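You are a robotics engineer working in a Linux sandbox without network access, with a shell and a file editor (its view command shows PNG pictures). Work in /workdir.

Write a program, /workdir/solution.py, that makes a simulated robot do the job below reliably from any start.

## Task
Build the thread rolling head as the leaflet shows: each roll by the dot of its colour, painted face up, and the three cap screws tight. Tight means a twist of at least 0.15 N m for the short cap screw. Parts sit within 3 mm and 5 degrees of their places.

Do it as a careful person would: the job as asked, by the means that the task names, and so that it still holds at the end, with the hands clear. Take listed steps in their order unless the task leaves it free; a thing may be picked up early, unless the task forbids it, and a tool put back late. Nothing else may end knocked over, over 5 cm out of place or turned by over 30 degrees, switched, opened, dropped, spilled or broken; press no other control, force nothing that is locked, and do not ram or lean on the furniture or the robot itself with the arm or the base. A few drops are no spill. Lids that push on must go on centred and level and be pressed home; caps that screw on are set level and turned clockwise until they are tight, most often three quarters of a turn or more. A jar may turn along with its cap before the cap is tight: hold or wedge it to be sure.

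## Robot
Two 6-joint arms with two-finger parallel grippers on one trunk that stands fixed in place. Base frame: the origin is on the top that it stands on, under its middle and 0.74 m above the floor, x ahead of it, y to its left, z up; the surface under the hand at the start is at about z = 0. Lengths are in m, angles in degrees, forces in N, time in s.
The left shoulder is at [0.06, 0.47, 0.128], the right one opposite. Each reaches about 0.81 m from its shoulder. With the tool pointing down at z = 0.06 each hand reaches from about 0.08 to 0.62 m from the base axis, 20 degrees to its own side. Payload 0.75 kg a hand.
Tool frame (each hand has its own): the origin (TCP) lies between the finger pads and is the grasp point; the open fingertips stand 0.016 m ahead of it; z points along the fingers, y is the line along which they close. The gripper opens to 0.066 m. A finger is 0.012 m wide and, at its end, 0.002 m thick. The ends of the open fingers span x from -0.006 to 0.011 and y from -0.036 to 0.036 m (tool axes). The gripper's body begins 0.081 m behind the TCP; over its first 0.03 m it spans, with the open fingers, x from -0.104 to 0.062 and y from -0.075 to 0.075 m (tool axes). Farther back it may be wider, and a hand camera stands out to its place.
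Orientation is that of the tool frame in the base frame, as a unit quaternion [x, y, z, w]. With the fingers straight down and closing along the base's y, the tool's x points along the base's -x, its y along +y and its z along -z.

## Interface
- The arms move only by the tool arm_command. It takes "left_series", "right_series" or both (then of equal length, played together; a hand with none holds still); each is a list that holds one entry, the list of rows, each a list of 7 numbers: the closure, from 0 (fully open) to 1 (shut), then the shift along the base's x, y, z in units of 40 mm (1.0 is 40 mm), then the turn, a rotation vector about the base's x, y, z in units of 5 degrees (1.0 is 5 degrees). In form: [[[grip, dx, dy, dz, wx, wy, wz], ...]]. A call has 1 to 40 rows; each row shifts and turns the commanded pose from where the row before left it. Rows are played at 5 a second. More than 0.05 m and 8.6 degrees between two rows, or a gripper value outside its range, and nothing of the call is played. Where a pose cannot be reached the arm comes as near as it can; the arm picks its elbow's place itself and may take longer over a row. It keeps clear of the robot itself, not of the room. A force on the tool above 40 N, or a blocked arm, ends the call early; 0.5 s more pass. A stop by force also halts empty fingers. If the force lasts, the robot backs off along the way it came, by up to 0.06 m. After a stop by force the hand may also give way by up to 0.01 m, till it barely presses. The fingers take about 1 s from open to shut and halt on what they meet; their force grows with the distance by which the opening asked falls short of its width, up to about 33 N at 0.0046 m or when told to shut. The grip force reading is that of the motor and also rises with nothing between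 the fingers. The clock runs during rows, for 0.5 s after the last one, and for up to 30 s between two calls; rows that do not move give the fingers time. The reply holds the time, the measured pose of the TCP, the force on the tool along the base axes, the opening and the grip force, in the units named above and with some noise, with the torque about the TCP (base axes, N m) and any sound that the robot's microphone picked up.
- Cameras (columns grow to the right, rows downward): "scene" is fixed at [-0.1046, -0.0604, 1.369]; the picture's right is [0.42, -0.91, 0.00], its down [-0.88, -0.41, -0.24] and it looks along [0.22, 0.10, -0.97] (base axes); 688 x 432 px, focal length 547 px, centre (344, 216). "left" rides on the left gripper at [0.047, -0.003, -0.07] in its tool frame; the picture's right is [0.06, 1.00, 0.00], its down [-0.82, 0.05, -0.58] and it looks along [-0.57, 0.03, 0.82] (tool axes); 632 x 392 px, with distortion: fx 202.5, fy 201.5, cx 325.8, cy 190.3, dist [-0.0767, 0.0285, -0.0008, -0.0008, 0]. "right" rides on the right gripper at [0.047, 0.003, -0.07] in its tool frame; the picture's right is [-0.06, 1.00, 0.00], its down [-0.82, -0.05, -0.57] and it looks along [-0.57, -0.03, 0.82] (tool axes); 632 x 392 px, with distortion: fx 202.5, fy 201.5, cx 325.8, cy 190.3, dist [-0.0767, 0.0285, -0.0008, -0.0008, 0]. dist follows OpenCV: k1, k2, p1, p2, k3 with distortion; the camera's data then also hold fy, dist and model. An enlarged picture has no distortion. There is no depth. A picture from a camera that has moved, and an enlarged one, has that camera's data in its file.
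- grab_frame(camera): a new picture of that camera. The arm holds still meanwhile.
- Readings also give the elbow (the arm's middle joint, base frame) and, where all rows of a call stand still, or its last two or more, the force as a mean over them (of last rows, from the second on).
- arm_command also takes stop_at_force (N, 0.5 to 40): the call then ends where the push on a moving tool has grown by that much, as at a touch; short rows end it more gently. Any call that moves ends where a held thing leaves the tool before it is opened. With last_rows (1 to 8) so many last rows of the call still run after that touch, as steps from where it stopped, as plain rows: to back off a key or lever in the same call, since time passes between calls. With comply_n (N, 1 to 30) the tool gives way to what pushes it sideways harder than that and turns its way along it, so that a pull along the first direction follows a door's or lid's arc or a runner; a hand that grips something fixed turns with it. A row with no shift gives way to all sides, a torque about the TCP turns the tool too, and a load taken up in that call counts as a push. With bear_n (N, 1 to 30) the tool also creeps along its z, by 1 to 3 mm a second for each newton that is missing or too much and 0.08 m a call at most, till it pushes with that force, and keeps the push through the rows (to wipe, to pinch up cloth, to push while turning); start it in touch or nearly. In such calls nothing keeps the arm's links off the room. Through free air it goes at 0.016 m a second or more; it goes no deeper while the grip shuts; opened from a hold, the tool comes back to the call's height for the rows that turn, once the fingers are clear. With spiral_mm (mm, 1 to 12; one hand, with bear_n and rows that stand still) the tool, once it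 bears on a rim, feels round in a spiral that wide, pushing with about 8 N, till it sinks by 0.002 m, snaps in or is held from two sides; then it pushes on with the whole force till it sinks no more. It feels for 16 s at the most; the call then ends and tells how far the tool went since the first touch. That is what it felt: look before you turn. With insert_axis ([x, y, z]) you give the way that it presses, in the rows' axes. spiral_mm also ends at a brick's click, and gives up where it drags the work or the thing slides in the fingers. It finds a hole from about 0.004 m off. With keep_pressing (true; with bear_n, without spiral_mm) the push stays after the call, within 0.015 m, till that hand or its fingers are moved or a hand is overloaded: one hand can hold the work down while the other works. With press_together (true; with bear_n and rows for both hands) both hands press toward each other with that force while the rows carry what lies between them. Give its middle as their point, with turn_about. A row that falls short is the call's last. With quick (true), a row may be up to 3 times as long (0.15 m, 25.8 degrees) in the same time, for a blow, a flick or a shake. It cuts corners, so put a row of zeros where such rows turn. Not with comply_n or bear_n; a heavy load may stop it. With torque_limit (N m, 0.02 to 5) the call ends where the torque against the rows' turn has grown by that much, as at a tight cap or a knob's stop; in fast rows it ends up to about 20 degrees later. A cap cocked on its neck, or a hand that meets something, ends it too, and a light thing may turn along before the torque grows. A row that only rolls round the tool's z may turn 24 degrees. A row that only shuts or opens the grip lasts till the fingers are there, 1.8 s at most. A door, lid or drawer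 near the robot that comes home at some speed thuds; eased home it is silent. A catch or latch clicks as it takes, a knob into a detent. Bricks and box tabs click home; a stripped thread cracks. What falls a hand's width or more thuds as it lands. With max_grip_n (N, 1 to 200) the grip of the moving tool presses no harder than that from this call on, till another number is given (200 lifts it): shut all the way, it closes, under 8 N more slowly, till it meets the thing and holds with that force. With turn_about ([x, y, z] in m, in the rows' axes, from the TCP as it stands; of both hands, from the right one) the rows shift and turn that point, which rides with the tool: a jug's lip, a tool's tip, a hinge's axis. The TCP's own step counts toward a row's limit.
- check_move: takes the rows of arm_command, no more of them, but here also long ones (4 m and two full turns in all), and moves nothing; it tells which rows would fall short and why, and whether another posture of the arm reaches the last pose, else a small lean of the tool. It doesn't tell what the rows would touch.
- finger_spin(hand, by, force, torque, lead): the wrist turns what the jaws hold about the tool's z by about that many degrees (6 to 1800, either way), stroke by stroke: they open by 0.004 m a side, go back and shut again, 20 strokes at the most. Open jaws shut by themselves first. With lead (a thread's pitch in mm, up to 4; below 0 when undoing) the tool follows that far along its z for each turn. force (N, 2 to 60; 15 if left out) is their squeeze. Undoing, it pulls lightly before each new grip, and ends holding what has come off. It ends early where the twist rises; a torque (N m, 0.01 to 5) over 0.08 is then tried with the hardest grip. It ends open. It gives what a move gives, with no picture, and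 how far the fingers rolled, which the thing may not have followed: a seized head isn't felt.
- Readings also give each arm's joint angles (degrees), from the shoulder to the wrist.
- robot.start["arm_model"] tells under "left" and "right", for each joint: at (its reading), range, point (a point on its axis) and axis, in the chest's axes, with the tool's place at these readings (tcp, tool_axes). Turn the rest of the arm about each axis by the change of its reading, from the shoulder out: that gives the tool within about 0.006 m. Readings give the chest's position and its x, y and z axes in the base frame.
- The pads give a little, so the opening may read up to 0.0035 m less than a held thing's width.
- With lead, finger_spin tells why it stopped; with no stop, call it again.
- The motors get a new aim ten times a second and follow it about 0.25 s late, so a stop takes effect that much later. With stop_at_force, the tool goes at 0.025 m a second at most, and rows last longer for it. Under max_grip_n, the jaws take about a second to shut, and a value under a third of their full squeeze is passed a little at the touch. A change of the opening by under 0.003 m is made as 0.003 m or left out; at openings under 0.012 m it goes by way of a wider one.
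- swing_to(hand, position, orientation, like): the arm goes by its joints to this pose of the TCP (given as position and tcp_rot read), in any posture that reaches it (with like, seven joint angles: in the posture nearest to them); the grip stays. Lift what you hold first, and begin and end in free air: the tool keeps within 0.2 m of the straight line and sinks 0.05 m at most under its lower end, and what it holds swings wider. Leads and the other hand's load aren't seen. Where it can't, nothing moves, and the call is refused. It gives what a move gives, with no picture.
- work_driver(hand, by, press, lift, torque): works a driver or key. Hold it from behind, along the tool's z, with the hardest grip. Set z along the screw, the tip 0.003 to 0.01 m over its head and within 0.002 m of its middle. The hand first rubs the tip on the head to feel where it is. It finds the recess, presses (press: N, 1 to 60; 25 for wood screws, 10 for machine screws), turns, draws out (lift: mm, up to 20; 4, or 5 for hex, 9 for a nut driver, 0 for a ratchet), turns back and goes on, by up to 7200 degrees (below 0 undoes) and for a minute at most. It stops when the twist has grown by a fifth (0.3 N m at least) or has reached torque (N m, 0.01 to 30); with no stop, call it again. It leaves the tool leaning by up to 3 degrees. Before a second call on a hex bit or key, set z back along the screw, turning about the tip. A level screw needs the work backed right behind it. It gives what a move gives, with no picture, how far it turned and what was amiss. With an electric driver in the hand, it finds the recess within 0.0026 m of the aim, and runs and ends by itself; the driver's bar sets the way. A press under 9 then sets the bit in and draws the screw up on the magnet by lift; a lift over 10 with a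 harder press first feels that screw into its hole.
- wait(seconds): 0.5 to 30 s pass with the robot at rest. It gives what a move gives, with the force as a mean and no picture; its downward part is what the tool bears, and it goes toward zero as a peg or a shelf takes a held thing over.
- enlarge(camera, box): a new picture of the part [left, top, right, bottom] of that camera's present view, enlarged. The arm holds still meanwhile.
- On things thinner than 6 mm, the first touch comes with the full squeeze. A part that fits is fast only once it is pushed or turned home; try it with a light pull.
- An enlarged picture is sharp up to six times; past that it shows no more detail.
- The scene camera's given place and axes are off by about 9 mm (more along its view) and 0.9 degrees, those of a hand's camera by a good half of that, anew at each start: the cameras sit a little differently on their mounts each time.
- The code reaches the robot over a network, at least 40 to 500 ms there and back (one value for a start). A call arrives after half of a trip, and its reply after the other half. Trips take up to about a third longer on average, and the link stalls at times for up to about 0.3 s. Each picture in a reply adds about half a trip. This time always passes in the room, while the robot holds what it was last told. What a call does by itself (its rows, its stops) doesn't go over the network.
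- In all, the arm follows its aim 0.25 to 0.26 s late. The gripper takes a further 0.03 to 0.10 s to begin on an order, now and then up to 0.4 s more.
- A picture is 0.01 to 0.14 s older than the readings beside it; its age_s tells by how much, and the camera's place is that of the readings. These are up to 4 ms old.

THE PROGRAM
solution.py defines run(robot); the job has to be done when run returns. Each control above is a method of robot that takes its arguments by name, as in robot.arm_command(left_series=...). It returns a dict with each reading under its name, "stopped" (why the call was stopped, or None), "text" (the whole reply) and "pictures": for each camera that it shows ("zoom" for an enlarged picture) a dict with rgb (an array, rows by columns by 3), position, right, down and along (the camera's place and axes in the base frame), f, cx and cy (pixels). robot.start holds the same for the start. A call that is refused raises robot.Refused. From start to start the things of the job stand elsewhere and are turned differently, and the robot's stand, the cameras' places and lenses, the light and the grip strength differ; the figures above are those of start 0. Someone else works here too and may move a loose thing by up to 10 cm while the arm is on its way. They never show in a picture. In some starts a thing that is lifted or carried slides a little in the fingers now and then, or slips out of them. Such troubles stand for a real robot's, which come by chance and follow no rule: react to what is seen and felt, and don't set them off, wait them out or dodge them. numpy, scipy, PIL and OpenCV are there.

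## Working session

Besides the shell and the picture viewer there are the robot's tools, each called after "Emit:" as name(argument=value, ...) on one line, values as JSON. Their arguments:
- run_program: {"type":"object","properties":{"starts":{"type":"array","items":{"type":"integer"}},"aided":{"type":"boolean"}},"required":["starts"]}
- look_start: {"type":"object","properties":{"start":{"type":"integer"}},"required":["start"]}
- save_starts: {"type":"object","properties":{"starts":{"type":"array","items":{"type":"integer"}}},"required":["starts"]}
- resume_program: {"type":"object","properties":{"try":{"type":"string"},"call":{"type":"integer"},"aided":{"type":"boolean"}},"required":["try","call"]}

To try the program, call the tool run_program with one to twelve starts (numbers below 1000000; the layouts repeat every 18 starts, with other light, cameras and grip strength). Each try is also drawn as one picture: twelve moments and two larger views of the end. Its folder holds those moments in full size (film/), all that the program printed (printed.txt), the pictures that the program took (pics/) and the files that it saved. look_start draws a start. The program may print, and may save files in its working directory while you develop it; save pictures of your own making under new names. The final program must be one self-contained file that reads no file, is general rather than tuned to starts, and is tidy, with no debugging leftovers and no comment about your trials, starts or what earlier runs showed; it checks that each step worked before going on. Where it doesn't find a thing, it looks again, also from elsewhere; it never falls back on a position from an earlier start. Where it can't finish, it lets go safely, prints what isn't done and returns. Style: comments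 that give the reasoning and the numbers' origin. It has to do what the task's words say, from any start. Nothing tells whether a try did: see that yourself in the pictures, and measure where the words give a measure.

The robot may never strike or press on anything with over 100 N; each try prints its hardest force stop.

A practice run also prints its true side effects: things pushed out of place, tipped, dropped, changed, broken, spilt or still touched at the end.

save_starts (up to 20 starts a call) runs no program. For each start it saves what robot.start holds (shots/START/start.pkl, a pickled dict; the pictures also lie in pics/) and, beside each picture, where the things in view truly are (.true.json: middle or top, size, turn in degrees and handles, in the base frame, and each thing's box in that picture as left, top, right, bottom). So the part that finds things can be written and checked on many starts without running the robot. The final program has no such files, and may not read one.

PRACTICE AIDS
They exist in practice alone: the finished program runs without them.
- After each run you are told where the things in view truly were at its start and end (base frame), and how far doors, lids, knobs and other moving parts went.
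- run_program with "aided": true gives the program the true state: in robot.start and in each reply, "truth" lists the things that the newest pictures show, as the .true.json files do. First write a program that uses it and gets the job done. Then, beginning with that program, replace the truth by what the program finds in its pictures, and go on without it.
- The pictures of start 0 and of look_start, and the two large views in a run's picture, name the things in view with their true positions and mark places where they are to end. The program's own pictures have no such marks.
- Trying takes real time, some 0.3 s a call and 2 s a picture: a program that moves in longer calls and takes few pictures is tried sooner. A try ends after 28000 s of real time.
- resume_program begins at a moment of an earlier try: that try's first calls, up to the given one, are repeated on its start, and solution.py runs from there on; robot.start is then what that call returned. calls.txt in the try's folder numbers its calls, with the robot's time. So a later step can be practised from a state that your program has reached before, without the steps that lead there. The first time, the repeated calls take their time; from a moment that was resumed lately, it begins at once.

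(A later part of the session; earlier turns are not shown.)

Emit:
run_program(starts=[60,61,62,63,64,65,66,67,68,69,70,71], aided=true)

```text
start 60: the program ran to its end; ended at 1468 s after 755 calls; force stops 0; side effects: none; picture: runs/027_start60/film.png
truly, at the start (base frame, m): rolling head body middle [0.292, 0.064, 0.035], turned -99.0 degrees; roll spindle middle [0.313, 0.288, 0.036], turned -73.0 degrees; bronze thrust ring middle [0.458, 0.205, 0.004], turned 76.0 degrees; red thread roll middle [0.177, 0.017, 0.013], turned -100.0 degrees; roll spindle middle [0.326, 0.246, 0.036], turned -73.0 degrees; bronze thrust ring middle [0.155, 0.181, 0.004], turned -17.0 degrees; yellow thread roll middle [0.286, -0.134, 0.013], turned 1.0 degrees; roll spindle middle [0.338, 0.204, 0.036], turned -73.0 degrees; bronze thrust ring middle [0.215, 0.334, 0.004], turned -51.0 degrees; blue thread roll middle [0.264, -0.061, 0.013], turned -19.0 degrees; front plate middle [0.467, 0.382, 0.011], turned -70.0 degrees; short cap screw middle [0.427, -0.014, 0.005], turned -1.0 degrees; short cap screw middle [0.37, -0.108, 0.019], turned -90.0 degrees; short cap screw middle [0.535, -0.08, 0.005], turned -107.0 degrees; yellow hex key middle [0.37, -0.196, 0.065], turned 0.0 degrees; screw block middle [0.37, -0.13, 0.028], turned -90.0 degrees
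truly, at the end (base frame, m): rolling head body middle [0.292, 0.064, 0.035], turned -100.0 degrees; roll spindle middle [0.264, 0.068, 0.052], turned -130.0 degrees; bronze thrust ring middle [0.264, 0.068, 0.038], turned 51.0 degrees; red thread roll middle [0.264, 0.068, 0.056], turned -94.0 degrees; roll spindle middle [0.309, 0.085, 0.052], turned -114.0 degrees; yellow thread roll middle [0.309, 0.085, 0.056], turned -54.0 degrees; roll spindle middle [0.301, 0.037, 0.052], turned -40.0 degrees; bronze thrust ring middle [0.302, 0.037, 0.038], turned 3.0 degrees; blue thread roll middle [0.302, 0.037, 0.056], turned 32.0 degrees; front plate middle [0.299, 0.063, 0.08], turned -100.0 degrees; short cap screw middle [0.336, 0.056, 0.071], turned -90.0 degrees; short cap screw middle [0.263, 0.029, 0.071], turned 4.0 degrees; short cap screw middle [0.276, 0.106, 0.071], turned -45.0 degrees; yellow hex key middle [0.37, -0.196, 0.065], turned 0.0 degrees; spindle block middle [0.326, 0.246, 0.011], turned -73.0 degrees
Trouble: the right arm was stopped: stopped in row 19 (right hand): the held thing left the tool; the commanded pose is now the measured one
The head is built and its screws are tight.

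start 61: the program ran to its end; ended at 1569 s after 826 calls; force stops 0; side effects: none; picture: runs/027_start61/film.png
truly, at the start (base frame, m): rolling head body middle [0.139, 0.272, 0.035], turned 140.0 degrees; roll spindle middle [0.384, 0.114, 0.036], turned -83.0 degrees; bronze thrust ring middle [0.201, 0.134, 0.004], turned 175.0 degrees; red thread roll middle [0.115, -0.202, 0.013], turned -95.0 degrees; roll spindle middle [0.389, 0.07, 0.036], turned -83.0 degrees; bronze thrust ring middle [0.244, 0.064, 0.004], turned -152.0 degrees; yellow thread roll middle [0.144, -0.262, 0.013], turned 93.0 degrees; roll spindle middle [0.395, 0.026, 0.036], turned -83.0 degrees; bronze thrust ring middle [0.243, -0.012, 0.004], turned -11.0 degrees; blue thread roll middle [0.247, -0.127, 0.013], turned -80.0 degrees; front plate middle [0.333, 0.275, 0.011], turned -44.0 degrees; short cap screw middle [0.197, -0.121, 0.005], turned -39.0 degrees; short cap screw middle [0.383, -0.189, 0.005], turned 1.0 degrees; short cap screw middle [0.247, -0.248, 0.005], turned 29.0 degrees; yellow hex key middle [0.32, -0.246, 0.065], turned 0.0 degrees; spindle block middle [0.389, 0.07, 0.011], turned -83.0 degrees
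truly, at the end (base frame, m): rolling head body middle [0.139, 0.272, 0.035], turned 140.0 degrees; roll spindle middle [0.149, 0.245, 0.052], turned -25.0 degrees; red thread roll middle [0.157, 0.293, 0.056], turned -118.0 degrees; roll spindle middle [0.157, 0.293, 0.052], turned -26.0 degrees; bronze thrust ring middle [0.149, 0.246, 0.038], turned -85.0 degrees; yellow thread roll middle [0.149, 0.245, 0.056], turned -127.0 degrees; roll spindle middle [0.112, 0.276, 0.052], turned 154.0 degrees; bronze thrust ring middle [0.157, 0.293, 0.038], turned 11.0 degrees; blue thread roll middle [0.112, 0.276, 0.056], turned -151.0 degrees; front plate middle [0.136, 0.278, 0.08], turned 21.0 degrees; short cap screw middle [0.124, 0.314, 0.071], turned -30.0 degrees; short cap screw middle [0.184, 0.264, 0.071], turned -91.0 degrees; short cap screw middle [0.11, 0.237, 0.071], turned -89.0 degrees; yellow hex key middle [0.32, -0.246, 0.065], turned 0.0 degrees; screw block middle [0.32, -0.18, 0.028], turned -90.0 degrees; job card middle [0.61, -0.42, 0.0], turned -85.0 degrees
Trouble: the yellow roll is not where it was
The head is built and its screws are tight.

start 62: the program ran to its end; ended at 1397 s after 721 calls; force stops 0; side effects: none; picture: runs/027_start62/film.png
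truly, at the start (base frame, m): rolling head body middle [0.375, 0.054, 0.035], turned 117.0 degrees; roll spindle middle [0.282, 0.311, 0.036], turned -74.0 degrees; bronze thrust ring middle [0.17, 0.026, 0.004], turned -39.0 degrees; red thread roll middle [0.142, -0.052, 0.013], turned 137.0 degrees; roll spindle middle [0.294, 0.268, 0.036], turned -74.0 degrees; bronze thrust ring middle [0.367, 0.278, 0.004], turned 151.0 degrees; yellow thread roll middle [0.278, -0.246, 0.013], turned 97.0 degrees; roll spindle middle [0.306, 0.226, 0.036], turned -74.0 degrees; bronze thrust ring middle [0.429, 0.236, 0.004], turned 63.0 degrees; blue thread roll middle [0.239, 0.0, 0.013], turned -63.0 degrees; front plate middle [0.446, 0.388, 0.011], turned -162.0 degrees; short cap screw middle [0.244, -0.078, 0.005], turned -128.0 degrees; short cap screw middle [0.462, -0.103, 0.005], turned 150.0 degrees; short cap screw middle [0.293, -0.155, 0.005], turned 155.0 degrees; yellow hex key middle [0.37, -0.196, 0.065], turned 0.0 degrees; screw block middle [0.37, -0.13, 0.028], turned -90.0 degrees
truly, at the end (base frame, m): rolling head body middle [0.374, 0.079, 0.035], turned 117.0 degrees; roll spindle middle [0.4, 0.091, 0.052], turned -108.0 degrees; bronze thrust ring middle [0.373, 0.051, 0.038], turned 17.0 degrees; red thread roll middle [0.4, 0.091, 0.056], turned -107.0 degrees; roll spindle middle [0.351, 0.094, 0.052], turned -154.0 degrees; bronze thrust ring middle [0.351, 0.094, 0.038], turned 88.0 degrees; yellow thread roll middle [0.373, 0.051, 0.056], turned -175.0 degrees; roll spindle middle [0.373, 0.051, 0.052], turned -65.0 degrees; bronze thrust ring middle [0.4, 0.091, 0.038], turned 59.0 degrees; blue thread roll middle [0.351, 0.094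, 0.056], turned 24.0 degrees; front plate middle [0.368, 0.075, 0.08], turned 117.0 degrees; short cap screw middle [0.377, 0.124, 0.071], turned 22.0 degrees; short cap screw middle [0.334, 0.058, 0.071], turned -69.0 degrees; short cap screw middle [0.412, 0.054, 0.071], turned -96.0 degrees; spindle block middle [0.294, 0.268, 0.011], turned -74.0 degrees; yellow hex key middle [0.37, -0.196, 0.065], turned 0.0 degrees
The head is built and its screws are tight.

start 63: the program ran to its end; ended at 1600 s after 737 calls; force stops 0; side effects: none; picture: runs/027_start63/film.png
truly, at the start (base frame, m): rolling head body middle [0.261, -0.01, 0.035], turned -81.0 degrees; roll spindle middle [0.403, 0.169, 0.036], turned -108.0 degrees; bronze thrust ring middle [0.269, 0.146, 0.004], turned -113.0 degrees; red thread roll middle [0.309, -0.315, 0.013], turned 10.0 degrees; roll spindle middle [0.39, 0.127, 0.036], turned -108.0 degrees; bronze thrust ring middle [0.401, 0.362, 0.004], turned -9.0 degrees; yellow thread roll middle [0.101, -0.27, 0.013], turned -14.0 degrees; roll spindle middle [0.376, 0.085, 0.036], turned -108.0 degrees; bronze thrust ring middle [0.237, 0.402, 0.004], turned 147.0 degrees; blue thread roll middle [0.154, 0.018, 0.013], turned -98.0 degrees; front plate middle [0.053, 0.312, 0.011], turned -86.0 degrees; short cap screw middle [0.202, -0.109, 0.005], turned -166.0 degrees; short cap screw middle [0.36, -0.121, 0.005], turned 149.0 degrees; short cap screw middle [0.314, -0.228, 0.005], turned -73.0 degrees; yellow hex key middle [0.423, -0.161, 0.065], turned 1.0 degrees; spindle block middle [0.39, 0.127, 0.011], turned -108.0 degrees
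truly, at the end (base frame, m): rolling head body middle [0.261, -0.01, 0.035], turned -81.0 degrees; roll spindle middle [0.278, -0.032, 0.052], turned -113.0 degrees; bronze thrust ring middle [0.271, 0.016, 0.038], turned -89.0 degrees; red thread roll middle [0.233, -0.015, 0.056], turned 64.0 degrees; roll spindle middle [0.233, -0.014, 0.052], turned -110.0 degrees; bronze thrust ring middle [0.233, -0.014, 0.038], turned -47.0 degrees; yellow thread roll middle [0.271, 0.015, 0.056], turned 99.0 degrees; roll spindle middle [0.271, 0.016, 0.052], turned -66.0 degrees; bronze thrust ring middle [0.279, -0.032, 0.038], turned -129.0 degrees; blue thread roll middle [0.278, -0.032, 0.056], turned 149.0 degrees; front plate middle [0.256, -0.004, 0.08], turned 39.0 degrees; short cap screw middle [0.245, -0.052, 0.071], turned -44.0 degrees; short cap screw middle [0.233, 0.025, 0.071], turned -15.0 degrees; short cap screw middle [0.305, -0.003, 0.071], turned -87.0 degrees; yellow hex key middle [0.423, -0.161, 0.065], turned 1.0 degrees; job card middle [0.61, -0.42, 0.0], turned -85.0 degrees
The head is built and its screws are tight.

start 64: the program ran to its end; ended at 1952 s after 968 calls; force stops 0; side effects: none; picture: runs/027_start64/film.png
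truly, at the start (base frame, m): rolling head body middle [0.256, 0.09, 0.035], turned -70.0 degrees; roll spindle middle [0.463, 0.148, 0.036], turned -81.0 degrees; bronze thrust ring middle [0.16, 0.231, 0.004], turned 30.0 degrees; red thread roll middle [0.138, 0.0, 0.013], turned -10.0 degrees; roll spindle middle [0.47, 0.105, 0.036], turned -81.0 degrees; bronze thrust ring middle [0.277, 0.217, 0.004], turned -98.0 degrees; yellow thread roll middle [0.212, -0.259, 0.013], turned 74.0 degrees; roll spindle middle [0.477, 0.061, 0.036], turned -81.0 degrees; bronze thrust ring middle [0.209, 0.451, 0.004], turned 10.0 degrees; blue thread roll middle [0.251, -0.105, 0.013], turned 119.0 degrees; front plate middle [0.414, 0.38, 0.011], turned -24.0 degrees; short cap screw middle [0.36, 0.076, 0.005], turned 82.0 degrees; short cap screw middle [0.306, -0.204, 0.005], turned 58.0 degrees; short cap screw middle [0.229, -0.171, 0.005], turned 15.0 degrees; yellow hex key middle [0.37, -0.196, 0.065], turned 0.0 degrees; spindle block middle [0.47, 0.105, 0.011], turned -81.0 degrees
truly, at the end (base frame, m): rolling head body middle [0.256, 0.09, 0.035], turned -70.0 degrees; roll spindle middle [0.23, 0.08, 0.052], turned -115.0 degrees; red thread roll middle [0.23, 0.08, 0.056], turned -52.0 degrees; roll spindle middle [0.278, 0.072, 0.052], turned -145.0 degrees; bronze thrust ring middle [0.23, 0.081, 0.038], turned -109.0 degrees; yellow thread roll middle [0.261, 0.117, 0.056], turned 34.0 degrees; roll spindle middle [0.261, 0.117, 0.052], turned -131.0 degrees; bronze thrust ring middle [0.278, 0.072, 0.038], turned -15.0 degrees; blue thread roll middle [0.278, 0.072, 0.056], turned -148.0 degrees; front plate middle [0.263, 0.092, 0.08], turned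 -70.0 degrees; short cap screw middle [0.298, 0.105, 0.071], turned 20.0 degrees; short cap screw middle [0.222, 0.119, 0.071], turned -149.0 degrees; short cap screw middle [0.248, 0.046, 0.071], turned -79.0 degrees; yellow hex key middle [0.37, -0.196, 0.065], turned 0.0 degrees; screw block middle [0.37, -0.13, 0.028], turned -90.0 degrees
Trouble: the right arm was stopped: stopped in row 10 (right hand): the held thing left the tool; the commanded pose is now the measured one
Trouble: the yellow roll is not where it was
Trouble: the yellow roll is not where it was
Trouble: the screw is not where it was
Trouble: the screw is not where it was
The head is built and its screws are tight.

start 65: the program ran to its end; ended at 1400 s after 768 calls; force stops 0; side effects: none; picture: runs/027_start65/film.png
truly, at the start (base frame, m): rolling head body middle [0.152, 0.111, 0.035], turned -46.0 degrees; roll spindle middle [0.318, 0.212, 0.036], turned -104.0 degrees; bronze thrust ring middle [0.428, 0.149, 0.004], turned 122.0 degrees; red thread roll middle [0.201, -0.193, 0.013], turned 98.0 degrees; roll spindle middle [0.308, 0.169, 0.036], turned -104.0 degrees; bronze thrust ring middle [0.425, 0.212, 0.004], turned -22.0 degrees; yellow thread roll middle [0.259, -0.1, 0.013], turned -81.0 degrees; roll spindle middle [0.297, 0.126, 0.036], turned -104.0 degrees; bronze thrust ring middle [0.409, 0.077, 0.004], turned 125.0 degrees; blue thread roll middle [0.174, -0.06, 0.013], turned 3.0 degrees; front plate middle [0.259, 0.38, 0.011], turned -130.0 degrees; short cap screw middle [0.312, -0.021, 0.005], turned -29.0 degrees; short cap screw middle [0.448, -0.06, 0.005], turned -29.0 degrees; short cap screw middle [0.204, -0.117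, 0.005], turned 37.0 degrees; yellow hex key middle [0.37, -0.196, 0.065], turned 0.0 degrees; spindle block middle [0.308, 0.169, 0.011], turned -104.0 degrees
truly, at the end (base frame, m): rolling head body middle [0.189, 0.119, 0.035], turned -41.0 degrees; roll spindle middle [0.217, 0.113, 0.052], turned -132.0 degrees; bronze thrust ring middle [0.18, 0.145, 0.038], turned 156.0 degrees; red thread roll middle [0.171, 0.098, 0.056], turned 101.0 degrees; roll spindle middle [0.18, 0.145, 0.052], turned -41.0 degrees; bronze thrust ring middle [0.216, 0.113, 0.038], turned -48.0 degrees; yellow thread roll middle [0.18, 0.145, 0.056], turned -76.0 degrees; roll spindle middle [0.17, 0.098, 0.052], turned -86.0 degrees; bronze thrust ring middle [0.17, 0.098, 0.038], turned 128.0 degrees; blue thread roll middle [0.217, 0.113, 0.056], turned -8.0 degrees; front plate middle [0.192, 0.112, 0.08], turned -161.0 degrees; short cap screw middle [0.203, 0.076, 0.071], turned 3.0 degrees; short cap screw middle [0.219, 0.153, 0.071], turned -42.0 degrees; short cap screw middle [0.145, 0.128, 0.071], turned 30.0 degrees; yellow hex key middle [0.37, -0.196, 0.065], turned 0.0 degrees; spindle block middle [0.308, 0.169, 0.011], turned -104.0 degrees
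The head is built and its screws are tight.

start 66: the program ran to its end; ended at 1420 s after 748 calls; force stops 0; side effects: none; picture: runs/027_start66/film.png
truly, at the start (base frame, m): rolling head body middle [0.265, 0.076, 0.035], turned -99.0 degrees; roll spindle middle [0.456, 0.184, 0.036], turned -103.0 degrees; bronze thrust ring middle [0.181, 0.408, 0.004], turned 22.0 degrees; red thread roll middle [0.164, -0.057, 0.013], turned 27.0 degrees; roll spindle middle [0.446, 0.141, 0.036], turned -103.0 degrees; bronze thrust ring middle [0.324, 0.183, 0.004], turned 11.0 degrees; yellow thread roll middle [0.281, -0.24, 0.013], turned -24.0 degrees; roll spindle middle [0.436, 0.098, 0.036], turned -103.0 degrees; bronze thrust ring middle [0.362, 0.314, 0.004], turned 72.0 degrees; blue thread roll middle [0.16, 0.034, 0.013], turned 80.0 degrees; front plate middle [0.51, 0.387, 0.011], turned 51.0 degrees; short cap screw middle [0.387, -0.1, 0.019], turned -94.0 degrees; short cap screw middle [0.461, -0.156, 0.005], turned -143.0 degrees; yellow hex key middle [0.381, -0.188, 0.065], turned -4.0 degrees; spindle block middle [0.446, 0.141, 0.011], turned -103.0 degrees; screw block middle [0.385, -0.122, 0.028], turned -94.0 degrees
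truly, at the end (base frame, m): rolling head body middle [0.265, 0.076, 0.035], turned -99.0 degrees; roll spindle middle [0.282, 0.097, 0.052], turned -129.0 degrees; bronze thrust ring middle [0.275, 0.049, 0.038], turned -17.0 degrees; red thread roll middle [0.237, 0.08, 0.056], turned 78.0 degrees; roll spindle middle [0.237, 0.08, 0.052], turned 156.0 degrees; bronze thrust ring middle [0.237, 0.08, 0.038], turned -12.0 degrees; yellow thread roll middle [0.282, 0.097, 0.056], turned -63.0 degrees; roll spindle middle [0.275, 0.049, 0.052], turned -99.0 degrees; bronze thrust ring middle [0.283, 0.098, 0.038], turned 16.0 degrees; blue thread roll middle [0.275, 0.05, 0.056], turned 101.0 degrees; front plate middle [0.272, 0.074, 0.08], turned -99.0 degrees; short cap screw middle [0.249, 0.118, 0.071], turned -75.0 degrees; short cap screw middle [0.237, 0.041, 0.071], turned 1.0 degrees; short cap screw middle [0.309, 0.069, 0.071], turned -51.0 degrees; yellow hex key middle [0.381, -0.188, 0.065], turned -4.0 degrees
Trouble: the left arm was stopped: stopped in row 9 (left hand): the held thing left the tool; the commanded pose is now the measured one
The head is built and its screws are tight.

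start 67: the program ran to its end; ended at 1695 s after 914 calls; force stops 1, the hardest at 40 N; side effects: none; picture: runs/027_start67/film.png
truly, at the start (base frame, m): rolling head body middle [0.244, 0.086, 0.035], turned -97.0 degrees; roll spindle middle [0.45, 0.256, 0.036], turned -112.0 degrees; bronze thrust ring middle [0.229, 0.393, 0.004], turned -173.0 degrees; red thread roll middle [0.189, -0.104, 0.013], turned 158.0 degrees; roll spindle middle [0.433, 0.215, 0.036], turned -112.0 degrees; bronze thrust ring middle [0.368, 0.075, 0.004], turned -85.0 degrees; yellow thread roll middle [0.237, -0.221, 0.013], turned 57.0 degrees; roll spindle middle [0.416, 0.174, 0.036], turned -112.0 degrees; bronze thrust ring middle [0.281, 0.263, 0.004], turned 76.0 degrees; blue thread roll middle [0.226, -0.024, 0.013], turned -75.0 degrees; front plate middle [0.295, 0.52, 0.011], turned 21.0 degrees; short cap screw middle [0.462, -0.071, 0.005], turned -4.0 degrees; short cap screw middle [0.432, -0.018, 0.005], turned 94.0 degrees; short cap screw middle [0.448, -0.241, 0.005], turned -10.0 degrees; yellow hex key middle [0.35, -0.201, 0.065], turned -2.0 degrees; screw block middle [0.352, -0.135, 0.028], turned -92.0 degrees
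truly, at the end (base frame, m): rolling head body middle [0.244, 0.086, 0.035], turned -98.0 degrees; roll spindle middle [0.261, 0.108, 0.052], turned -129.0 degrees; bronze thrust ring middle [0.255, 0.06, 0.038], turned 73.0 degrees; red thread roll middle [0.217, 0.089, 0.056], turned -178.0 degrees; roll spindle middle [0.217, 0.09, 0.052], turned -172.0 degrees; bronze thrust ring middle [0.217, 0.089, 0.038], turned -77.0 degrees; yellow thread roll middle [0.262, 0.108, 0.056], turned 108.0 degrees; roll spindle middle [0.255, 0.06, 0.052], turned 128.0 degrees; bronze thrust ring middle [0.261, 0.108, 0.038], turned 54.0 degrees; blue thread roll middle [0.256, 0.06, 0.056], turned 23.0 degrees; front plate middle [0.242, 0.094, 0.08], turned 23.0 degrees; short cap screw middle [0.289, 0.08, 0.071], turned -87.0 degrees; short cap screw middle [0.217, 0.05, 0.071], turned -73.0 degrees; short cap screw middle [0.227, 0.128, 0.071], turned 104.0 degrees; yellow hex key middle [0.35, -0.201, 0.065], turned -2.0 degrees; spindle block middle [0.433, 0.215, 0.011], turned -112.0 degrees
Trouble: the left arm was stopped: stopped in row 9 (left hand): the held thing left the tool; the commanded pose is now the measured one
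Trouble: the left arm was stopped: stopped in row 25 (left hand): the force on the tool passed its limit at 40 N (the readings are from after the stop); the commanded pose is now the measured one
The head is built and its screws are tight.

start 68: the program ran to its end; ended at 1449 s after 794 calls; force stops 0; side effects: none; picture: runs/027_start68/film.png
truly, at the start (base frame, m): rolling head body middle [0.266, 0.051, 0.035], turned -91.0 degrees; roll spindle middle [0.329, 0.248, 0.036], turned -92.0 degrees; bronze thrust ring middle [0.176, 0.256, 0.004], turned -154.0 degrees; red thread roll middle [0.254, -0.145, 0.013], turned -64.0 degrees; roll spindle middle [0.328, 0.204, 0.036], turned -92.0 degrees; bronze thrust ring middle [0.092, 0.289, 0.004], turned 24.0 degrees; yellow thread roll middle [0.148, -0.1, 0.013], turned 147.0 degrees; roll spindle middle [0.326, 0.16, 0.036], turned -92.0 degrees; bronze thrust ring middle [0.264, 0.348, 0.004], turned -11.0 degrees; blue thread roll middle [0.229, -0.056, 0.013], turned 126.0 degrees; front plate middle [0.386, 0.374, 0.011], turned -180.0 degrees; short cap screw middle [0.425, 0.126, 0.005], turned 2.0 degrees; short cap screw middle [0.38, 0.028, 0.005], turned -27.0 degrees; short cap screw middle [0.493, -0.022, 0.005], turned -12.0 degrees; yellow hex key middle [0.37, -0.196, 0.065], turned 0.0 degrees; spindle block middle [0.328, 0.204, 0.011], turned -92.0 degrees
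truly, at the end (base frame, m): rolling head body middle [0.265, 0.051, 0.035], turned -91.0 degrees; roll spindle middle [0.279, 0.027, 0.052], turned 178.0 degrees; red thread roll middle [0.238, 0.052, 0.056], turned -48.0 degrees; roll spindle middle [0.238, 0.052, 0.052], turned -136.0 degrees; yellow thread roll middle [0.28, 0.075, 0.056], turned 161.0 degrees; roll spindle middle [0.28, 0.075, 0.052], turned -84.0 degrees; bronze thrust ring middle [0.28, 0.075, 0.038], turned -42.0 degrees; blue thread roll middle [0.279, 0.027, 0.056], turned 64.0 degrees; front plate middle [0.261, 0.058, 0.08], turned 29.0 degrees; short cap screw middle [0.31, 0.05, 0.071], turned -6.0 degrees; short cap screw middle [0.244, 0.091, 0.071], turned -22.0 degrees; short cap screw middle [0.242, 0.013, 0.071], turned -71.0 degrees; yellow hex key middle [0.37, -0.196, 0.065], turned 0.0 degrees; spindle block middle [0.328, 0.204, 0.011], turned -92.0 degrees
The head is built and its screws are tight.

start 69: the program ran to its end; ended at 1839 s after 979 calls; force stops 0; side effects: none; picture: runs/027_start69/film.png
truly, at the start (base frame, m): rolling head body middle [0.213, 0.102, 0.035], turned 104.0 degrees; roll spindle middle [0.359, 0.157, 0.036], turned -108.0 degrees; bronze thrust ring middle [0.458, -0.025, 0.004], turned 22.0 degrees; red thread roll middle [0.186, -0.065, 0.013], turned -2.0 degrees; roll spindle middle [0.346, 0.115, 0.036], turned -108.0 degrees; bronze thrust ring middle [0.274, 0.362, 0.004], turned -119.0 degrees; yellow thread roll middle [0.138, -0.161, 0.013], turned 13.0 degrees; roll spindle middle [0.332, 0.073, 0.036], turned -108.0 degrees; bronze thrust ring middle [0.509, 0.176, 0.004], turned -38.0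 degrees; blue thread roll middle [0.305, -0.051, 0.013], turned -73.0 degrees; front plate middle [0.402, 0.4, 0.011], turned -49.0 degrees; short cap screw middle [0.391, 0.002, 0.005], turned -149.0 degrees; short cap screw middle [0.209, -0.135, 0.005], turned -60.0 degrees; short cap screw middle [0.37, -0.152, 0.019], turned -90.0 degrees; yellow hex key middle [0.37, -0.196, 0.065], turned 0.0 degrees; spindle block middle [0.346, 0.115, 0.011], turned -108.0 degrees
truly, at the end (base frame, m): rolling head body middle [0.213, 0.102, 0.035], turned 103.0 degrees; roll spindle middle [0.194, 0.122, 0.052], turned -152.0 degrees; bronze thrust ring middle [0.194, 0.122, 0.038], turned 11.0 degrees; red thread roll middle [0.241, 0.108, 0.056], turned 71.0 degrees; roll spindle middle [0.205, 0.075, 0.052], turned -80.0 degrees; bronze thrust ring middle [0.24, 0.108, 0.038], turned -151.0 degrees; yellow thread roll middle [0.206, 0.076, 0.056], turned -3.0 degrees; roll spindle middle [0.24, 0.108, 0.052], turned -122.0 degrees; bronze thrust ring middle [0.205, 0.075, 0.038], turned -102.0 degrees; blue thread roll middle [0.195, 0.122, 0.056], turned -61.0 degrees; front plate middle [0.219, 0.096, 0.08], turned -136.0 degrees; short cap screw middle [0.226, 0.145, 0.071], turned -63.0 degrees; short cap screw middle [0.169, 0.092, 0.071], turned -90.0 degrees; short cap screw middle [0.244, 0.07, 0.071], turned 41.0 degrees; yellow hex key middle [0.37, -0.196, 0.065], turned 0.0 degrees
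Trouble: the left arm was stopped: stopped in row 11 (left hand): the held thing left the tool; the commanded pose is now the measured one
Trouble: the left arm was stopped: stopped in row 6 (left hand): the held thing left the tool; the commanded pose is now the measured one
The head is built and its screws are tight.

start 70: the program ran to its end; ended at 1421 s after 718 calls; force stops 0; side effects: none; picture: runs/027_start70/film.png
truly, at the start (base frame, m): rolling head body middle [0.253, 0.062, 0.035], turned -92.0 degrees; roll spindle middle [0.451, 0.126, 0.036], turned -93.0 degrees; bronze thrust ring middle [0.246, 0.297, 0.004], turned -21.0 degrees; red thread roll middle [0.17, -0.054, 0.013], turned 114.0 degrees; roll spindle middle [0.448, 0.082, 0.036], turned -93.0 degrees; bronze thrust ring middle [0.249, 0.176, 0.004], turned -135.0 degrees; yellow thread roll middle [0.398, -0.29, 0.013], turned -146.0 degrees; roll spindle middle [0.445, 0.038, 0.036], turned -93.0 degrees; bronze thrust ring middle [0.137, 0.342, 0.004], turned 47.0 degrees; blue thread roll middle [0.269, -0.045, 0.013], turned -77.0 degrees; front plate middle [0.402, 0.282, 0.011], turned -168.0 degrees; short cap screw middle [0.357, 0.004, 0.005], turned 156.0 degrees; short cap screw middle [0.442, -0.043, 0.005], turned 44.0 degrees; short cap screw middle [0.205, -0.113, 0.005], turned -138.0 degrees; yellow hex key middle [0.37, -0.196, 0.065], turned 0.0 degrees; spindle block middle [0.448, 0.082, 0.011], turned -93.0 degrees
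truly, at the end (base frame, m): rolling head body middle [0.253, 0.062, 0.035], turned -94.0 degrees; roll spindle middle [0.225, 0.063, 0.052], turned 177.0 degrees; bronze thrust ring middle [0.225, 0.063, 0.038], turned -38.0 degrees; red thread roll middle [0.225, 0.063, 0.056], turned -173.0 degrees; roll spindle middle [0.269, 0.085, 0.052], turned -95.0 degrees; bronze thrust ring middle [0.269, 0.085, 0.038], turned -138.0 degrees; yellow thread roll middle [0.269, 0.085, 0.056], turned -149.0 degrees; roll spindle middle [0.266, 0.036, 0.052], turned -108.0 degrees; blue thread roll middle [0.266, 0.036, 0.056], turned -18.0 degrees; front plate middle [0.249, 0.055, 0.08], turned 146.0 degrees; short cap screw middle [0.228, 0.024, 0.071], turned -41.0 degrees; short cap screw middle [0.298, 0.059, 0.071], turned -99.0 degrees; short cap screw middle [0.233, 0.102, 0.071], turned -67.0 degrees; yellow hex key middle [0.37, -0.196, 0.065], turned 0.0 degrees
The head is built and its screws are tight.

start 71: the program ran to its end; ended at 1654 s after 814 calls; force stops 0; side effects: none; picture: runs/027_start71/film.png
truly, at the start (base frame, m): rolling head body middle [0.265, 0.064, 0.035], turned 101.0 degrees; roll spindle middle [0.408, 0.21, 0.036], turned -88.0 degrees; bronze thrust ring middle [0.216, 0.287, 0.004], turned -48.0 degrees; red thread roll middle [0.188, -0.134, 0.013], turned -5.0 degrees; roll spindle middle [0.409, 0.166, 0.036], turned -88.0 degrees; bronze thrust ring middle [0.245, 0.184, 0.004], turned -121.0 degrees; yellow thread roll middle [0.245, -0.191, 0.013], turned -175.0 degrees; roll spindle middle [0.41, 0.122, 0.036], turned -88.0 degrees; bronze thrust ring middle [0.307, 0.386, 0.004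], turned 88.0 degrees; blue thread roll middle [0.223, -0.044, 0.013], turned -124.0 degrees; front plate middle [0.314, 0.488, 0.011], turned -33.0 degrees; short cap screw middle [0.385, 0.024, 0.005], turned 85.0 degrees; short cap screw middle [0.471, -0.116, 0.005], turned 21.0 degrees; short cap screw middle [0.457, -0.161, 0.005], turned -64.0 degrees; yellow hex key middle [0.37, -0.196, 0.065], turned 0.0 degrees; screw block middle [0.37, -0.13, 0.028], turned -90.0 degrees
truly, at the end (base frame, m): rolling head body middle [0.265, 0.064, 0.035], turned 100.0 degrees; roll spindle middle [0.247, 0.085, 0.052], turned -170.0 degrees; bronze thrust ring middle [0.247, 0.085, 0.038], turned -109.0 degrees; red thread roll middle [0.293, 0.069, 0.056], turned 35.0 degrees; roll spindle middle [0.256, 0.037, 0.052], turned -80.0 degrees; bronze thrust ring middle [0.293, 0.069, 0.038], turned -128.0 degrees; yellow thread roll middle [0.256, 0.038, 0.056], turned -164.0 degrees; roll spindle middle [0.293, 0.069, 0.052], turned -125.0 degrees; bronze thrust ring middle [0.256, 0.038, 0.038], turned 53.0 degrees; blue thread roll middle [0.248, 0.085, 0.056], turned -37.0 degrees; front plate middle [0.268, 0.071, 0.08], turned -19.0 degrees; short cap screw middle [0.295, 0.03, 0.071], turned 54.0 degrees; short cap screw middle [0.28, 0.106, 0.071], turned -24.0 degrees; short cap screw middle [0.221, 0.056, 0.071], turned -97.0 degrees; yellow hex key middle [0.37, -0.196, 0.065], turned 0.0 degrees; spindle block middle [0.409, 0.166, 0.011], turned -88.0 degrees
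Trouble: the plate is not where it was
The head is built and its screws are tight.
```

```bash
cd /workdir; python3 ev.py runs/027_* 2>&1 | tail -50; grep -n -B14 -A12 "force on the tool" runs/027_start67/say.txt | cut -c1-220 | head -70
```

```text
runs/027_start60
  355 644.8s screw STOP stopped in row 19 (right hand): the held thing left the tool; the comm rows 19
  355 screw new place of short cap screw [ 0.263 -0.117  0.005] tilt 81
runs/027_start61
  206 red roll yellow thread roll [ 0.144 -0.262  0.013] -> [ 0.213 -0.28   0.013] yaw 93.0->92.0 tilt 0 (last seen 205)
  362 screw new place of short cap screw [ 0.357 -0.042  0.005] tilt 81
  404 screw new place of short cap screw [ 0.298 -0.041  0.005] tilt 81
  454 screw new place of short cap screw [0.301 0.042 0.005] tilt 81
runs/027_start62
  66 draw rolling head body [0.375 0.054 0.035] -> [0.372 0.072 0.035] yaw 117.0->117.0 tilt 0 (last seen 65)
  67 draw rolling head body [0.372 0.072 0.035] -> [0.373 0.079 0.035] yaw 117.0->117.0 tilt 0 (last seen 66)
  350 screw new place of short cap screw [0.278 0.043 0.005] tilt 81
  388 screw new place of short cap screw [ 0.298 -0.078  0.005] tilt 81
runs/027_start63
  336 screw new place of short cap screw [0.322 0.144 0.005] tilt 81
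  376 screw new place of short cap screw [ 0.303 -0.121  0.005] tilt 81
runs/027_start64
  257 486.5s yellow roll STOP stopped in row 10 (right hand): the held thing left the tool; the comm rows 23
  257 yellow roll yellow thread roll [ 0.21  -0.261  0.042] -> [ 0.33  -0.125  0.013] yaw 74.0->-150.0 tilt 180 (last seen 256)
  494 screw new place of short cap screw [ 0.317 -0.151  0.005] tilt 81
  540 screw new place of short cap screw [0.329 0.022 0.005] tilt 81
  580 screw new place of short cap screw [ 0.253 -0.096  0.005] tilt 81
runs/027_start65
  67 draw rolling head body [0.152 0.111 0.035] -> [0.167 0.114 0.035] yaw -46.0->-44.0 tilt 0 (last seen 66)
  68 draw rolling head body [0.167 0.114 0.035] -> [0.189 0.118 0.035] yaw -44.0->-41.0 tilt 0 (last seen 67)
  374 screw new place of short cap screw [0.31  0.042 0.005] tilt 81
runs/027_start66
  135 226.0s ring STOP stopped in row 9 (left hand): the held thing left the tool; the comman rows 9
runs/027_start67
  300 513.0s plate STOP stopped in row 9 (left hand): the held thing left the tool; the comman rows 9
  395 screw new place of short cap screw [0.413 0.056 0.005] tilt 81
  435 screw new place of short cap screw [ 0.293 -0.021  0.005] tilt 81
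  611 1131.8s tighten STOP stopped in row 25 (left hand): the force on the tool passed its limit  rows 40
runs/027_start68
  401 screw new place of short cap screw [0.425 0.058 0.005] tilt 81
runs/027_start69
  282 529.5s plate STOP stopped in row 11 (left hand): the held thing left the tool; the comma rows 18
  282 plate front plate [0.399 0.401 0.039] -> [0.38  0.24  0.011] yaw -49.0->-88.0 tilt 0 (last seen 281)
  373 690.5s screw STOP stopped in row 6 (left hand): the held thing left the tool; the comman rows 24
  373 screw new place of short cap screw [0.383 0.029 0.005] tilt 81
  444 screw new place of short cap screw [0.283 0.022 0.005] tilt 81
runs/027_start70

runs/027_start71
  156 ring front plate [0.314 0.488 0.011] -> [0.412 0.479 0.011] yaw -33.0->-32.0 tilt 0 (last seen 155)
  345 screw new place of short cap screw [0.307 0.164 0.005] tilt 81
  384 screw new place of short cap screw [0.348 0.006 0.005] tilt 81
  426 screw new place of short cap screw [ 0.21  -0.075  0.005] tilt 81
326-[595 1095s]   play plate 0 0.85 0.64 [-0.  -0.9  0.2] [0.1 0.  0.3]
327-[595 1095s]   seated screw 1 0.44 0.49 [-0.1 -1.5  6.3] [0.3 0.3 0. ]
328-[597 1100s]   head 1.0 0.5 [ 0.4 -0.1 -0.2] [-0. -0. -0.]
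329-[597 1100s]   play plate 0 0.88 0.66 [ 0.  -0.6 -0.2] [-0.   0.   0.4]
330-[597 1100s]   seated screw 1 0.18 0.65 [ 0.  -0.1  8.4] [0.  0.1 0. ]
331-[599 1103s]   head 0.98 0.34 [-0.1  0.3  0.1] [-0.  0.  0.]
332-[599 1103s]   play plate 0 0.83 0.71 [-0.1 -0.5  0. ] [0.1 0.1 0.7]
333-[599 1103s]   seated screw 1 0.77 0.66 [-1.  -1.   9.8] [ 0.5 -1.4  0. ]
334-[600 1108s] tighten 1 left 0.0 height 8.0
335-[602 1111s]     trim -0.18 [ 0.6 -0.8  0.6]
336-[604 1115s]     settle [ 0.3  0.6 -0.5]
337-[604 1115s]     down [ 0.3  0.6 -0.5] [-62.7   8.3 103.   -1.2  70.2  -3. ]
338-[608 1123s]     trim 0.47 [-0.7  0.3  8.2]
339-[609 1125s]     settle [-0.5  0.   0.1]
340:[611 1132s] STOP stopped in row 25 (left hand): the force on the tool passed its limit at 40 N (the readings are from after the stop); the commanded pose is now the measured one [] [-62.9   8.5 102.9  -1.3  69.8  22.
341:[611 1132s] TROUBLE the left arm was stopped: stopped in row 25 (left hand): the force on the tool passed its limit at 40 N (the readings are from after the stop); the commanded pose is now the measured one
342-[642 1160s] survey: missing [] head [252.6  87.4  -0.1] 0.99 leaflet(552,53) leaflet(551,57) spindle block(440,216) screw block(361,-133)
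343-[646 1176s]   head 1.0 0.25 [-0.8 -0.1  0.4] [0.  0.  0.1]
344-[646 1176s]   play plate 0 0.86 0.65 [ 0.1 -0.8  0.1] [0.2 0.  0.4]
345-[646 1176s]   seated screw 2 0.8 0.62 [ 0.1 -0.3  7.9] [-0.1  0.  -0. ]
346-[647 1177s] tighten 2 left 0.0 height 8.0
347-[649 1181s]     trim -0.47 [ 0.6 -0.2 -2.1]
348-[651 1185s]     settle [ 0.5  0.8 -1.5]
349-[651 1185s]     down [ 0.5  0.8 -1.5] [-68.3  20.3  85.4  -1.1  75.7  -2.9]
350-[655 1192s]     trim -0.06 [ 0.3 -0.5  8.5]
351-[656 1195s]     settle [ 0.3 -0.7  0.5]
352-[658 1205s]   stroke 6.9 10.4 4.0 [ 0.3 -0.6 -0.9]
353-[662 1214s]     trim -1.89 [1.8 0.6 8.5]
```

```bash
cd /workdir; grep -n -E "TROUBLE|fetch|look |survey|fallen|closer|hand over|put aside" runs/027_start64/say.txt | cut -c1-260 | sed -n 14,70p; grep -n -B3 -A8 "plate is not where" runs/027_start71/say.txt | cut -c1-260
```

```text
104:[198 372s] fetch red roll left 2.12 [127.4  -1.6  13.7] lean 14.96
105:[200 375s]   look red roll [ 98 100  98 100] [-0.  -1.   0.2] 0.12
121:[222 415s] fetch blue roll left 3.43 [ 239.2 -108.8   13.1] lean 22.58
122:[224 418s]   look blue roll [100 100 100 100] [0.2 0.5 0.8] 0.31
139:[247 460s] fetch yellow roll right 9.53 [ 198.2 -262.    14.3] lean 22.53
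140:[250 470s]   look yellow roll [ 99 100  99 100] [ 0.4 -0.4 -0.7] 0.17
147:[257 486s] TROUBLE the right arm was stopped: stopped in row 10 (right hand): the held thing left the tool; the commanded pose is now the measured one
148:[288 522s] survey: missing ['yellow roll'] head [246.7  86.    0.2] 0.89 leaflet(546,-186) leaflet(532,-50) plate(406,367) screw(292,-208) screw(351,72) spindle block(461,97) screw block(357,-135) screw(216,-174)
157:[295 546s]   fallen? yellow roll [ 314.8 -128.8   13. ] 1550.97 [64 71 39 28 44 28 26 27 48 41] 1.0
158:[295 546s]   fallen? yellow roll [550.1 195.7  13. ] 650.74 [25  5 23 74 18 19  3 79 32 37] 0.2
159:[295 546s]   fallen? yellow roll [ 311.8 -126.9   13. ] 1311.12 [61 71 43 31 44 44 20 25 46 46] 1.0
160:[295 546s]   fallen? yellow roll [ 314.2 -129.8   13. ] 910.54 [71 77 30 34 26 27 18 24 22 32] 0.96
161:[295 546s]   fallen? yellow roll [ 314.4 -129.6   13. ] 932.23 [73 80 36 33 29 25 25 22 21 32] 1.0
162:[295 546s]   fallen? yellow roll [ 314.4 -129.6   13. ] 913.42 [81 79 37 31 29 24 26 28 22 29] 1.0
163:[295 546s]   fallen? yellow roll [ 310.4 -130.3   13. ] 811.79 [79 78 31 43 29 23 35 34 23 33] 1.0
164:[295 546s]   fallen? yellow roll [ 311.  -130.4   13. ] 852.11 [74 72 34 37 38 27 26 32 25 38] 1.0
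165:[295 546s]   fallen? yellow roll [ 310.9 -130.    13. ] 824.11 [69 74 32 36 31 22 26 30 23 33] 1.0
166:[295 546s] fallen yellow roll 8 [ 317.2 -129.8   13. ] [0. 0. 1.] 0.81
167:[295 546s] fetch yellow roll right 9.27 [ 317.2 -129.8   13. ] lean 22.49
168:[298 562s]   look yellow roll [ 56 100  56 100] [-0.6  0.5  1.6] 0.94
169:[298 562s] TROUBLE the yellow roll is not where it was
170:[329 599s] survey: missing ['yellow roll'] head [246.8  85.9   0.1] 0.9 leaflet(546,-186) leaflet(532,-50) plate(406,367) screw(292,-208) screw(351,71) screw block(358,-136) spindle block(461,97) screw(216,-174)
179:[336 623s]   fallen? yellow roll [ 314.9 -129.1   13. ] 1554.59 [65 70 35 30 46 34 24 26 49 24] 1.0
180:[336 623s]   fallen? yellow roll [ 312.4 -127.4   13. ] 1322.04 [57 69 37 29 42 41 25 22 47 47] 1.0
181:[336 623s]   fallen? yellow roll [ 314.6 -130.    13. ] 923.95 [62 77 31 32 29 26 24 22 20 32] 0.94
182:[336 623s]   fallen? yellow roll [ 314.8 -129.6   13. ] 941.51 [74 79 34 28 29 26 25 23 18 32] 1.0
183:[336 623s]   fallen? yellow roll [ 314.7 -129.9   13. ] 944.64 [73 83 38 32 29 33 24 23 19 34] 1.0
184:[336 623s]   fallen? yellow roll [ 310.3 -130.2   13. ] 827.22 [63 70 32 39 37 30 23 34 26 36] 1.0
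185:[336 623s]   fallen? yellow roll [ 310.7 -130.3   13. ] 869.1 [73 75 35 36 37 26 29 29 26 32] 1.0
186:[336 623s]   fallen? yellow roll [ 311.2 -130.1   13. ] 904.69 [69 75 36 39 31 29 31 33 23 35] 1.0
187:[336 623s] fallen yellow roll 8 [ 317.2 -130.    13. ] [-0. -0. -1.] 0.83
188:[336 623s] hand over yellow roll right 22.85 [ 317.2 -130.    13. ] [400.   7.  18.] [0. 1. 0.]
189:[339 645s]   look yellow roll [61 92 61 92] [ 0.2  0.5 -1.6] 0.87
197:[351 674s] fetch yellow roll left 10.94 [400.7  20.7  18. ] lean 37.5
198:[354 684s]   look yellow roll [  8 100  10 100] [-0.   0.7 -0.4] 1.66
199:[354 684s] TROUBLE the yellow roll is not where it was
200:[385 719s] survey: missing ['yellow roll'] head [246.7  86.    0. ] 0.89 leaflet(546,-186) leaflet(532,-50) plate(406,366) screw(292,-207) screw(351,72) screw(400,37) spindle block(461,97) screw(216,-174) screw(390,54) screw block(357,-135)
209:[392 743s]   fallen? yellow roll [409.6  34.8  13. ] 600.08 [16 21 29 22 89 13 21 27 20 18] 0.91
210:[392 743s]   fallen? yellow roll [409.7  34.9  13. ] 595.68 [15 18 22 18 88 19 25 21 20 15] 0.91
211:[392 743s]   fallen? yellow roll [411.9  34.6  13. ] 526.85 [19 30 29 17 86 30 22 20 23 43] 0.9
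212:[392 743s]   fallen? yellow roll [411.9  35.1  13. ] 518.1 [15 30 35 21 83 37 24 21 20 67] 0.9
213:[392 743s] fallen yellow roll 4 [400.4  43.5  18. ] [-0.  1. -0.] 0.9
214:[392 743s] fetch yellow roll left 10.8 [400.4  43.5  18. ] lean 37.52
215:[394 755s]   look yellow roll [63 94 62 94] [ 0.4 -0.2 -0.1] 0.59
231:[415 797s] fetch plate left 3.72 [405.9 366.4  11. ] lean 0.03
232:[417 801s]   look plate [ 88 100  87 100] [-0.   0.7 -0.1] 0.02
248:[437 838s] fetch screw left 10.71 [390.4  54.    6.1] lean 36.0
249:[439 841s]   look screw [ 0 93  0 93] [-0.1 -1.2  0. ] 0.65
250:[439 841s] TROUBLE the screw is not where it was
251:[469 876s] survey: missing [] head [246.7  86.2   0.1] 1.0 leaflet(546,-186) leaflet(532,-50) screw(351,71) spindle block(461,97) screw(216,-174) screw(292,-208) screw block(358,-135)
252:[469 876s] fetch screw right 14.17 [ 216.1 -174.1    6.1] lean 21.0
253:[471 888s]   look screw [90 93 90 93] [ 0.1 -1.1  0. ] 1.27
270:[492 929s] fetch screw right 23.05 [ 292.1 -208.1    6.1] lean 43.5
271:[494 936s]   look screw [ 0 93 11 91] [ 1.3 -0.3  0.1] 1.19
272:[494 936s] TROUBLE the screw is not where it was
273:[525 972s] survey: missing [] head [247.   85.9  -0.1] 0.95 leaflet(546,-186) leaflet(532,-50) screw(351,72) screw(304,-155) spindle block(461,97) screw block(358,-135)
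274:[525 972s] hand over screw left 14.01 [351.2  71.6   6.1] [310.2  10.2   4. ] [0.7 0.7 0.2]
155-[274 516s]   seated yellow roll 2 0.52 0.95 [-0.1  0.3  1.6] [-0.3  0.2 -0. ]
156-[274 516s] fetch plate left 4.73 [304.2 475.8  11.3] lean 0.08
157-[277 525s]   look plate [  1 100   2 100] [-0.3 -0.3  0. ] 0.01
158:[277 525s] TROUBLE the plate is not where it was
159-[307 555s] survey: missing [] head [256.8  59.3  -0.1] 0.92 leaflet(531,-80) leaflet(531,-74) screw(376,19) screw(446,-166) screw(461,-121) plate(402,466) screw block(360,-136) spindle block(401,159)
160-[307 555s] fetch plate left 4.74 [402.1 466.2  11.5] lean 0.11
161-[310 570s]   look plate [ 88 100  89 100] [0.3 0.7 0.2] 0.09
162-[312 574s]     trim 0.83 [-0.5 -0.8 -0.7]
163-[314 579s]     settle [-0.  -0.8 -0.9]
164-[314 579s]     down [-0.  -0.8 -0.9] [ -1.3   9.6 118.7   2.5  50.3  60.6]
165-[315 580s]   shut 35.9 28.3 [-0.8 -0.4  1.2]
166-[316 583s] deliver plate 0 1.56 lean 0.28
```

```bash
cd /workdir; cat dev.py | sed -n 1,200p; cat tw2.py; sed -n 340p runs/027_start67/say.txt
```

```text
"""development helpers: logging wrapper and loaders"""
import numpy as np, pickle, time, glob, cv2
class Log:
    def __init__(s,robot):
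        s.r=robot; s.start=robot.start; s.Refused=robot.Refused; s.log=[('start',{},s.strip(robot.start),None)]; s.tag=None; s.notes=[]; s.now=0; s.last=None; s.out=open('say.txt','w'); s.truth=robot.start.get('truth')
    def strip(s,r):
        o={k:v for k,v in r.items() if k!='pictures'}
        o['pictures']={c:{k:v for k,v in p.items() if k!='rgb'} for c,p in r.get('pictures',{}).items()}
        return o
    def note(s,*a,**k): s.notes.append((len(s.log)-1,a,pickle.loads(pickle.dumps(plain(k)))))
    def say(s,*a):
        with np.printoptions(precision=1,suppress=True,linewidth=200): print(f'[{len(s.log)-1} {s.now:.0f}s]',*[(round(float(x),2) if isinstance(x,(float,np.floating)) else x) for x in a],flush=True,file=s.out)
    def shot(s,sh): s.flush(); s.last=(len(s.log)-1,sh)
    def flush(s):
        if s.last: s.notes.append((s.last[0],('fits',),dict(fits=[(p.astype('f4'),g.astype('f2')) for p,g in s.last[1].fits[-8:]],held=plain(s.last[1].held and (s.last[1].held.shape.name,s.last[1].held.pose)))))
    def __getattr__(s,n):
        f=getattr(s.r,n)
        def g(**kw):
            t=time.time(); r=f(**kw); o=s.strip(r); o['real']=time.time()-t; s.now=r.get('time_s',s.now); s.truth=r.get('truth',s.truth)
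            s.log.append((n,kw,o,s.tag))
            if len(s.log)%50==0: s.save()
            return r
        return g
    def save(s): pickle.dump((s.log,s.notes),open('log.pkl','wb'))
def plain(x):
    if isinstance(x,dict): return {k:plain(v) for k,v in x.items()}
    if isinstance(x,(list,tuple)): return [plain(v) for v in x]
    if type(x).__name__=='Pose': return ('Pose',x.p,x.R)
    return x
def load(run,rgb=True):
    lg,notes=pickle.load(open(run+'/log.pkl','rb')); fs=[f for f in glob.glob(run+'/pics/*.png') if not f.split('/')[-1].startswith('000')]
    fs.sort(key=lambda f:int(f.split('/')[-1].split('_')[0]))
    out=[]; k=0; last=lg[0][2]
    for i,(n,kw,r,tag) in enumerate(lg):
        if 'left_position' in r: last=r
        if i and r['pictures']:
            p=dict(list(r['pictures'].values())[0]); p['file']=fs[k]; k+=1
            if rgb: p['rgb']=cv2.imread(p['file'])[:,:,::-1].copy()
            p['cam']=kw['camera']; p['read']=last; p['tag']=tag; p['truth']=r.get('truth'); p['i']=i; out.append(p)
    return lg,notes,out
class Fake:
    def __init__(s,lg): s.start=lg[0][2]
    def note(s,*a,**k): pass
    def shot(s,sh): pass
    def say(s,*a):
        with np.printoptions(precision=1,suppress=True,linewidth=200): print(*a)

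def _named(G):
    o={('cls',k):v for k,v in G.items() if isinstance(v,type) and k in('Pose','Solid','Arm','Shape','Thing','Bench','Job','Handling','Looking','Recovering')}
    for k,v in G.items():
        for x in (v if isinstance(v,list) else [v]):
            if type(x).__name__=='Shape' and k.isupper(): o['shape',x.name]=x
    return o
def dump_job(job,G,path):
    ids={id(v):k for k,v in _named(G).items()}; ids[id(job.robot)]=('robot',)
    class P(pickle.Pickler):
        def persistent_id(s,o): return ids.get(id(o))
    lens=[a.lens for a in job.arms]; rep=[a.reply for a in job.arms]
    for a in job.arms: a.lens={k:v for k,v in a.lens.items() if k!='rgb'}; a.reply={k:v for k,v in a.reply.items() if k!='pictures'}
    P(open(path,'wb')).dump(job.__dict__)
def load_job(robot,G,path,cls='Job'):
    N=_named(G); N[('robot',)]=robot
    class U(pickle.Unpickler):
        def persistent_load(s,k): return N[k]
    job=object.__new__(G[cls]); job.__dict__.update(U(open(path,'rb')).load()); return job
def _ck(s,job,G): dump_job(job,G,f'{s.dir}ck_{len(s.log)-1+s.base}.pkl')
Log.checkpoint=_ck; Log.dir=''; Log.base=0; Fake.checkpoint=lambda *a:None
class Replay:
    "returns the logged replies"
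    class Refused(Exception): pass
    def __init__(s,run):
        s.lg,_,ps=load(run); s.start=s.lg[0][2]; s.k=0; s.ps={p['i']:p for p in ps}
    def __getattr__(s,n):
        def g(**kw):
            s.k+=1
            if s.k>=len(s.lg): raise EOFError
            m,k2,r,_=s.lg[s.k]
            if m!=n: raise EOFError(f'call {s.k}: {n} but logged {m}')
            r=dict(r)
            if s.k in s.ps: r['pictures']={'zoom':s.ps[s.k]}
            return r
        return g
# tw2.py RUN a b : per call, pinch offset from the true screw in the tool frame
import sys; from viz import *
run,a,b=sys.argv[1],int(sys.argv[2]),int(sys.argv[3])
lg,notes,A,_=shots(run,lambda p:False)
for i in range(a,b+1):
    n,kw,r,tag=lg[i]
    if n!='arm_command': continue
    h='left' if 'left_series' in kw else 'right'; rows=np.array(kw[h+'_series'][0]); arm=A[h]; arm.read(r)
    T=r['truth']; body=[t for t in T if 'body' in t['name']]
    S=min([t for t in T if 'cap screw' in t['name']],key=lambda t:length(np.array(t['centre'])-arm.pose.p))
    print(i,len(rows),'g%.2f'%rows[0,0],'q6 %.0f'%(arm.q[5]/DEG),'w%.1f'%(arm.opening*1e3),'F%.0f'%r[h+'_finger_force'],'tq',int(r[h+'_torque'][2]*100),'pinch',(arm.pose(PINCH)/MM).round(1),'toolx',arm.pose.R[:2,0].round(1),'|',S['centre'],S['yaw'],'tilt',S['tilt'],body and body[0]['yaw'],(r['stopped'] or '')[:20])
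[611 1132s] STOP stopped in row 25 (left hand): the force on the tool passed its limit at 40 N (the readings are from after the stop); the commanded pose is now the measured one [] [-62.9   8.5 102.9  -1.3  69.8  22.9] [-62.9   8.  104.   -1.3  69.4 156.8]
```

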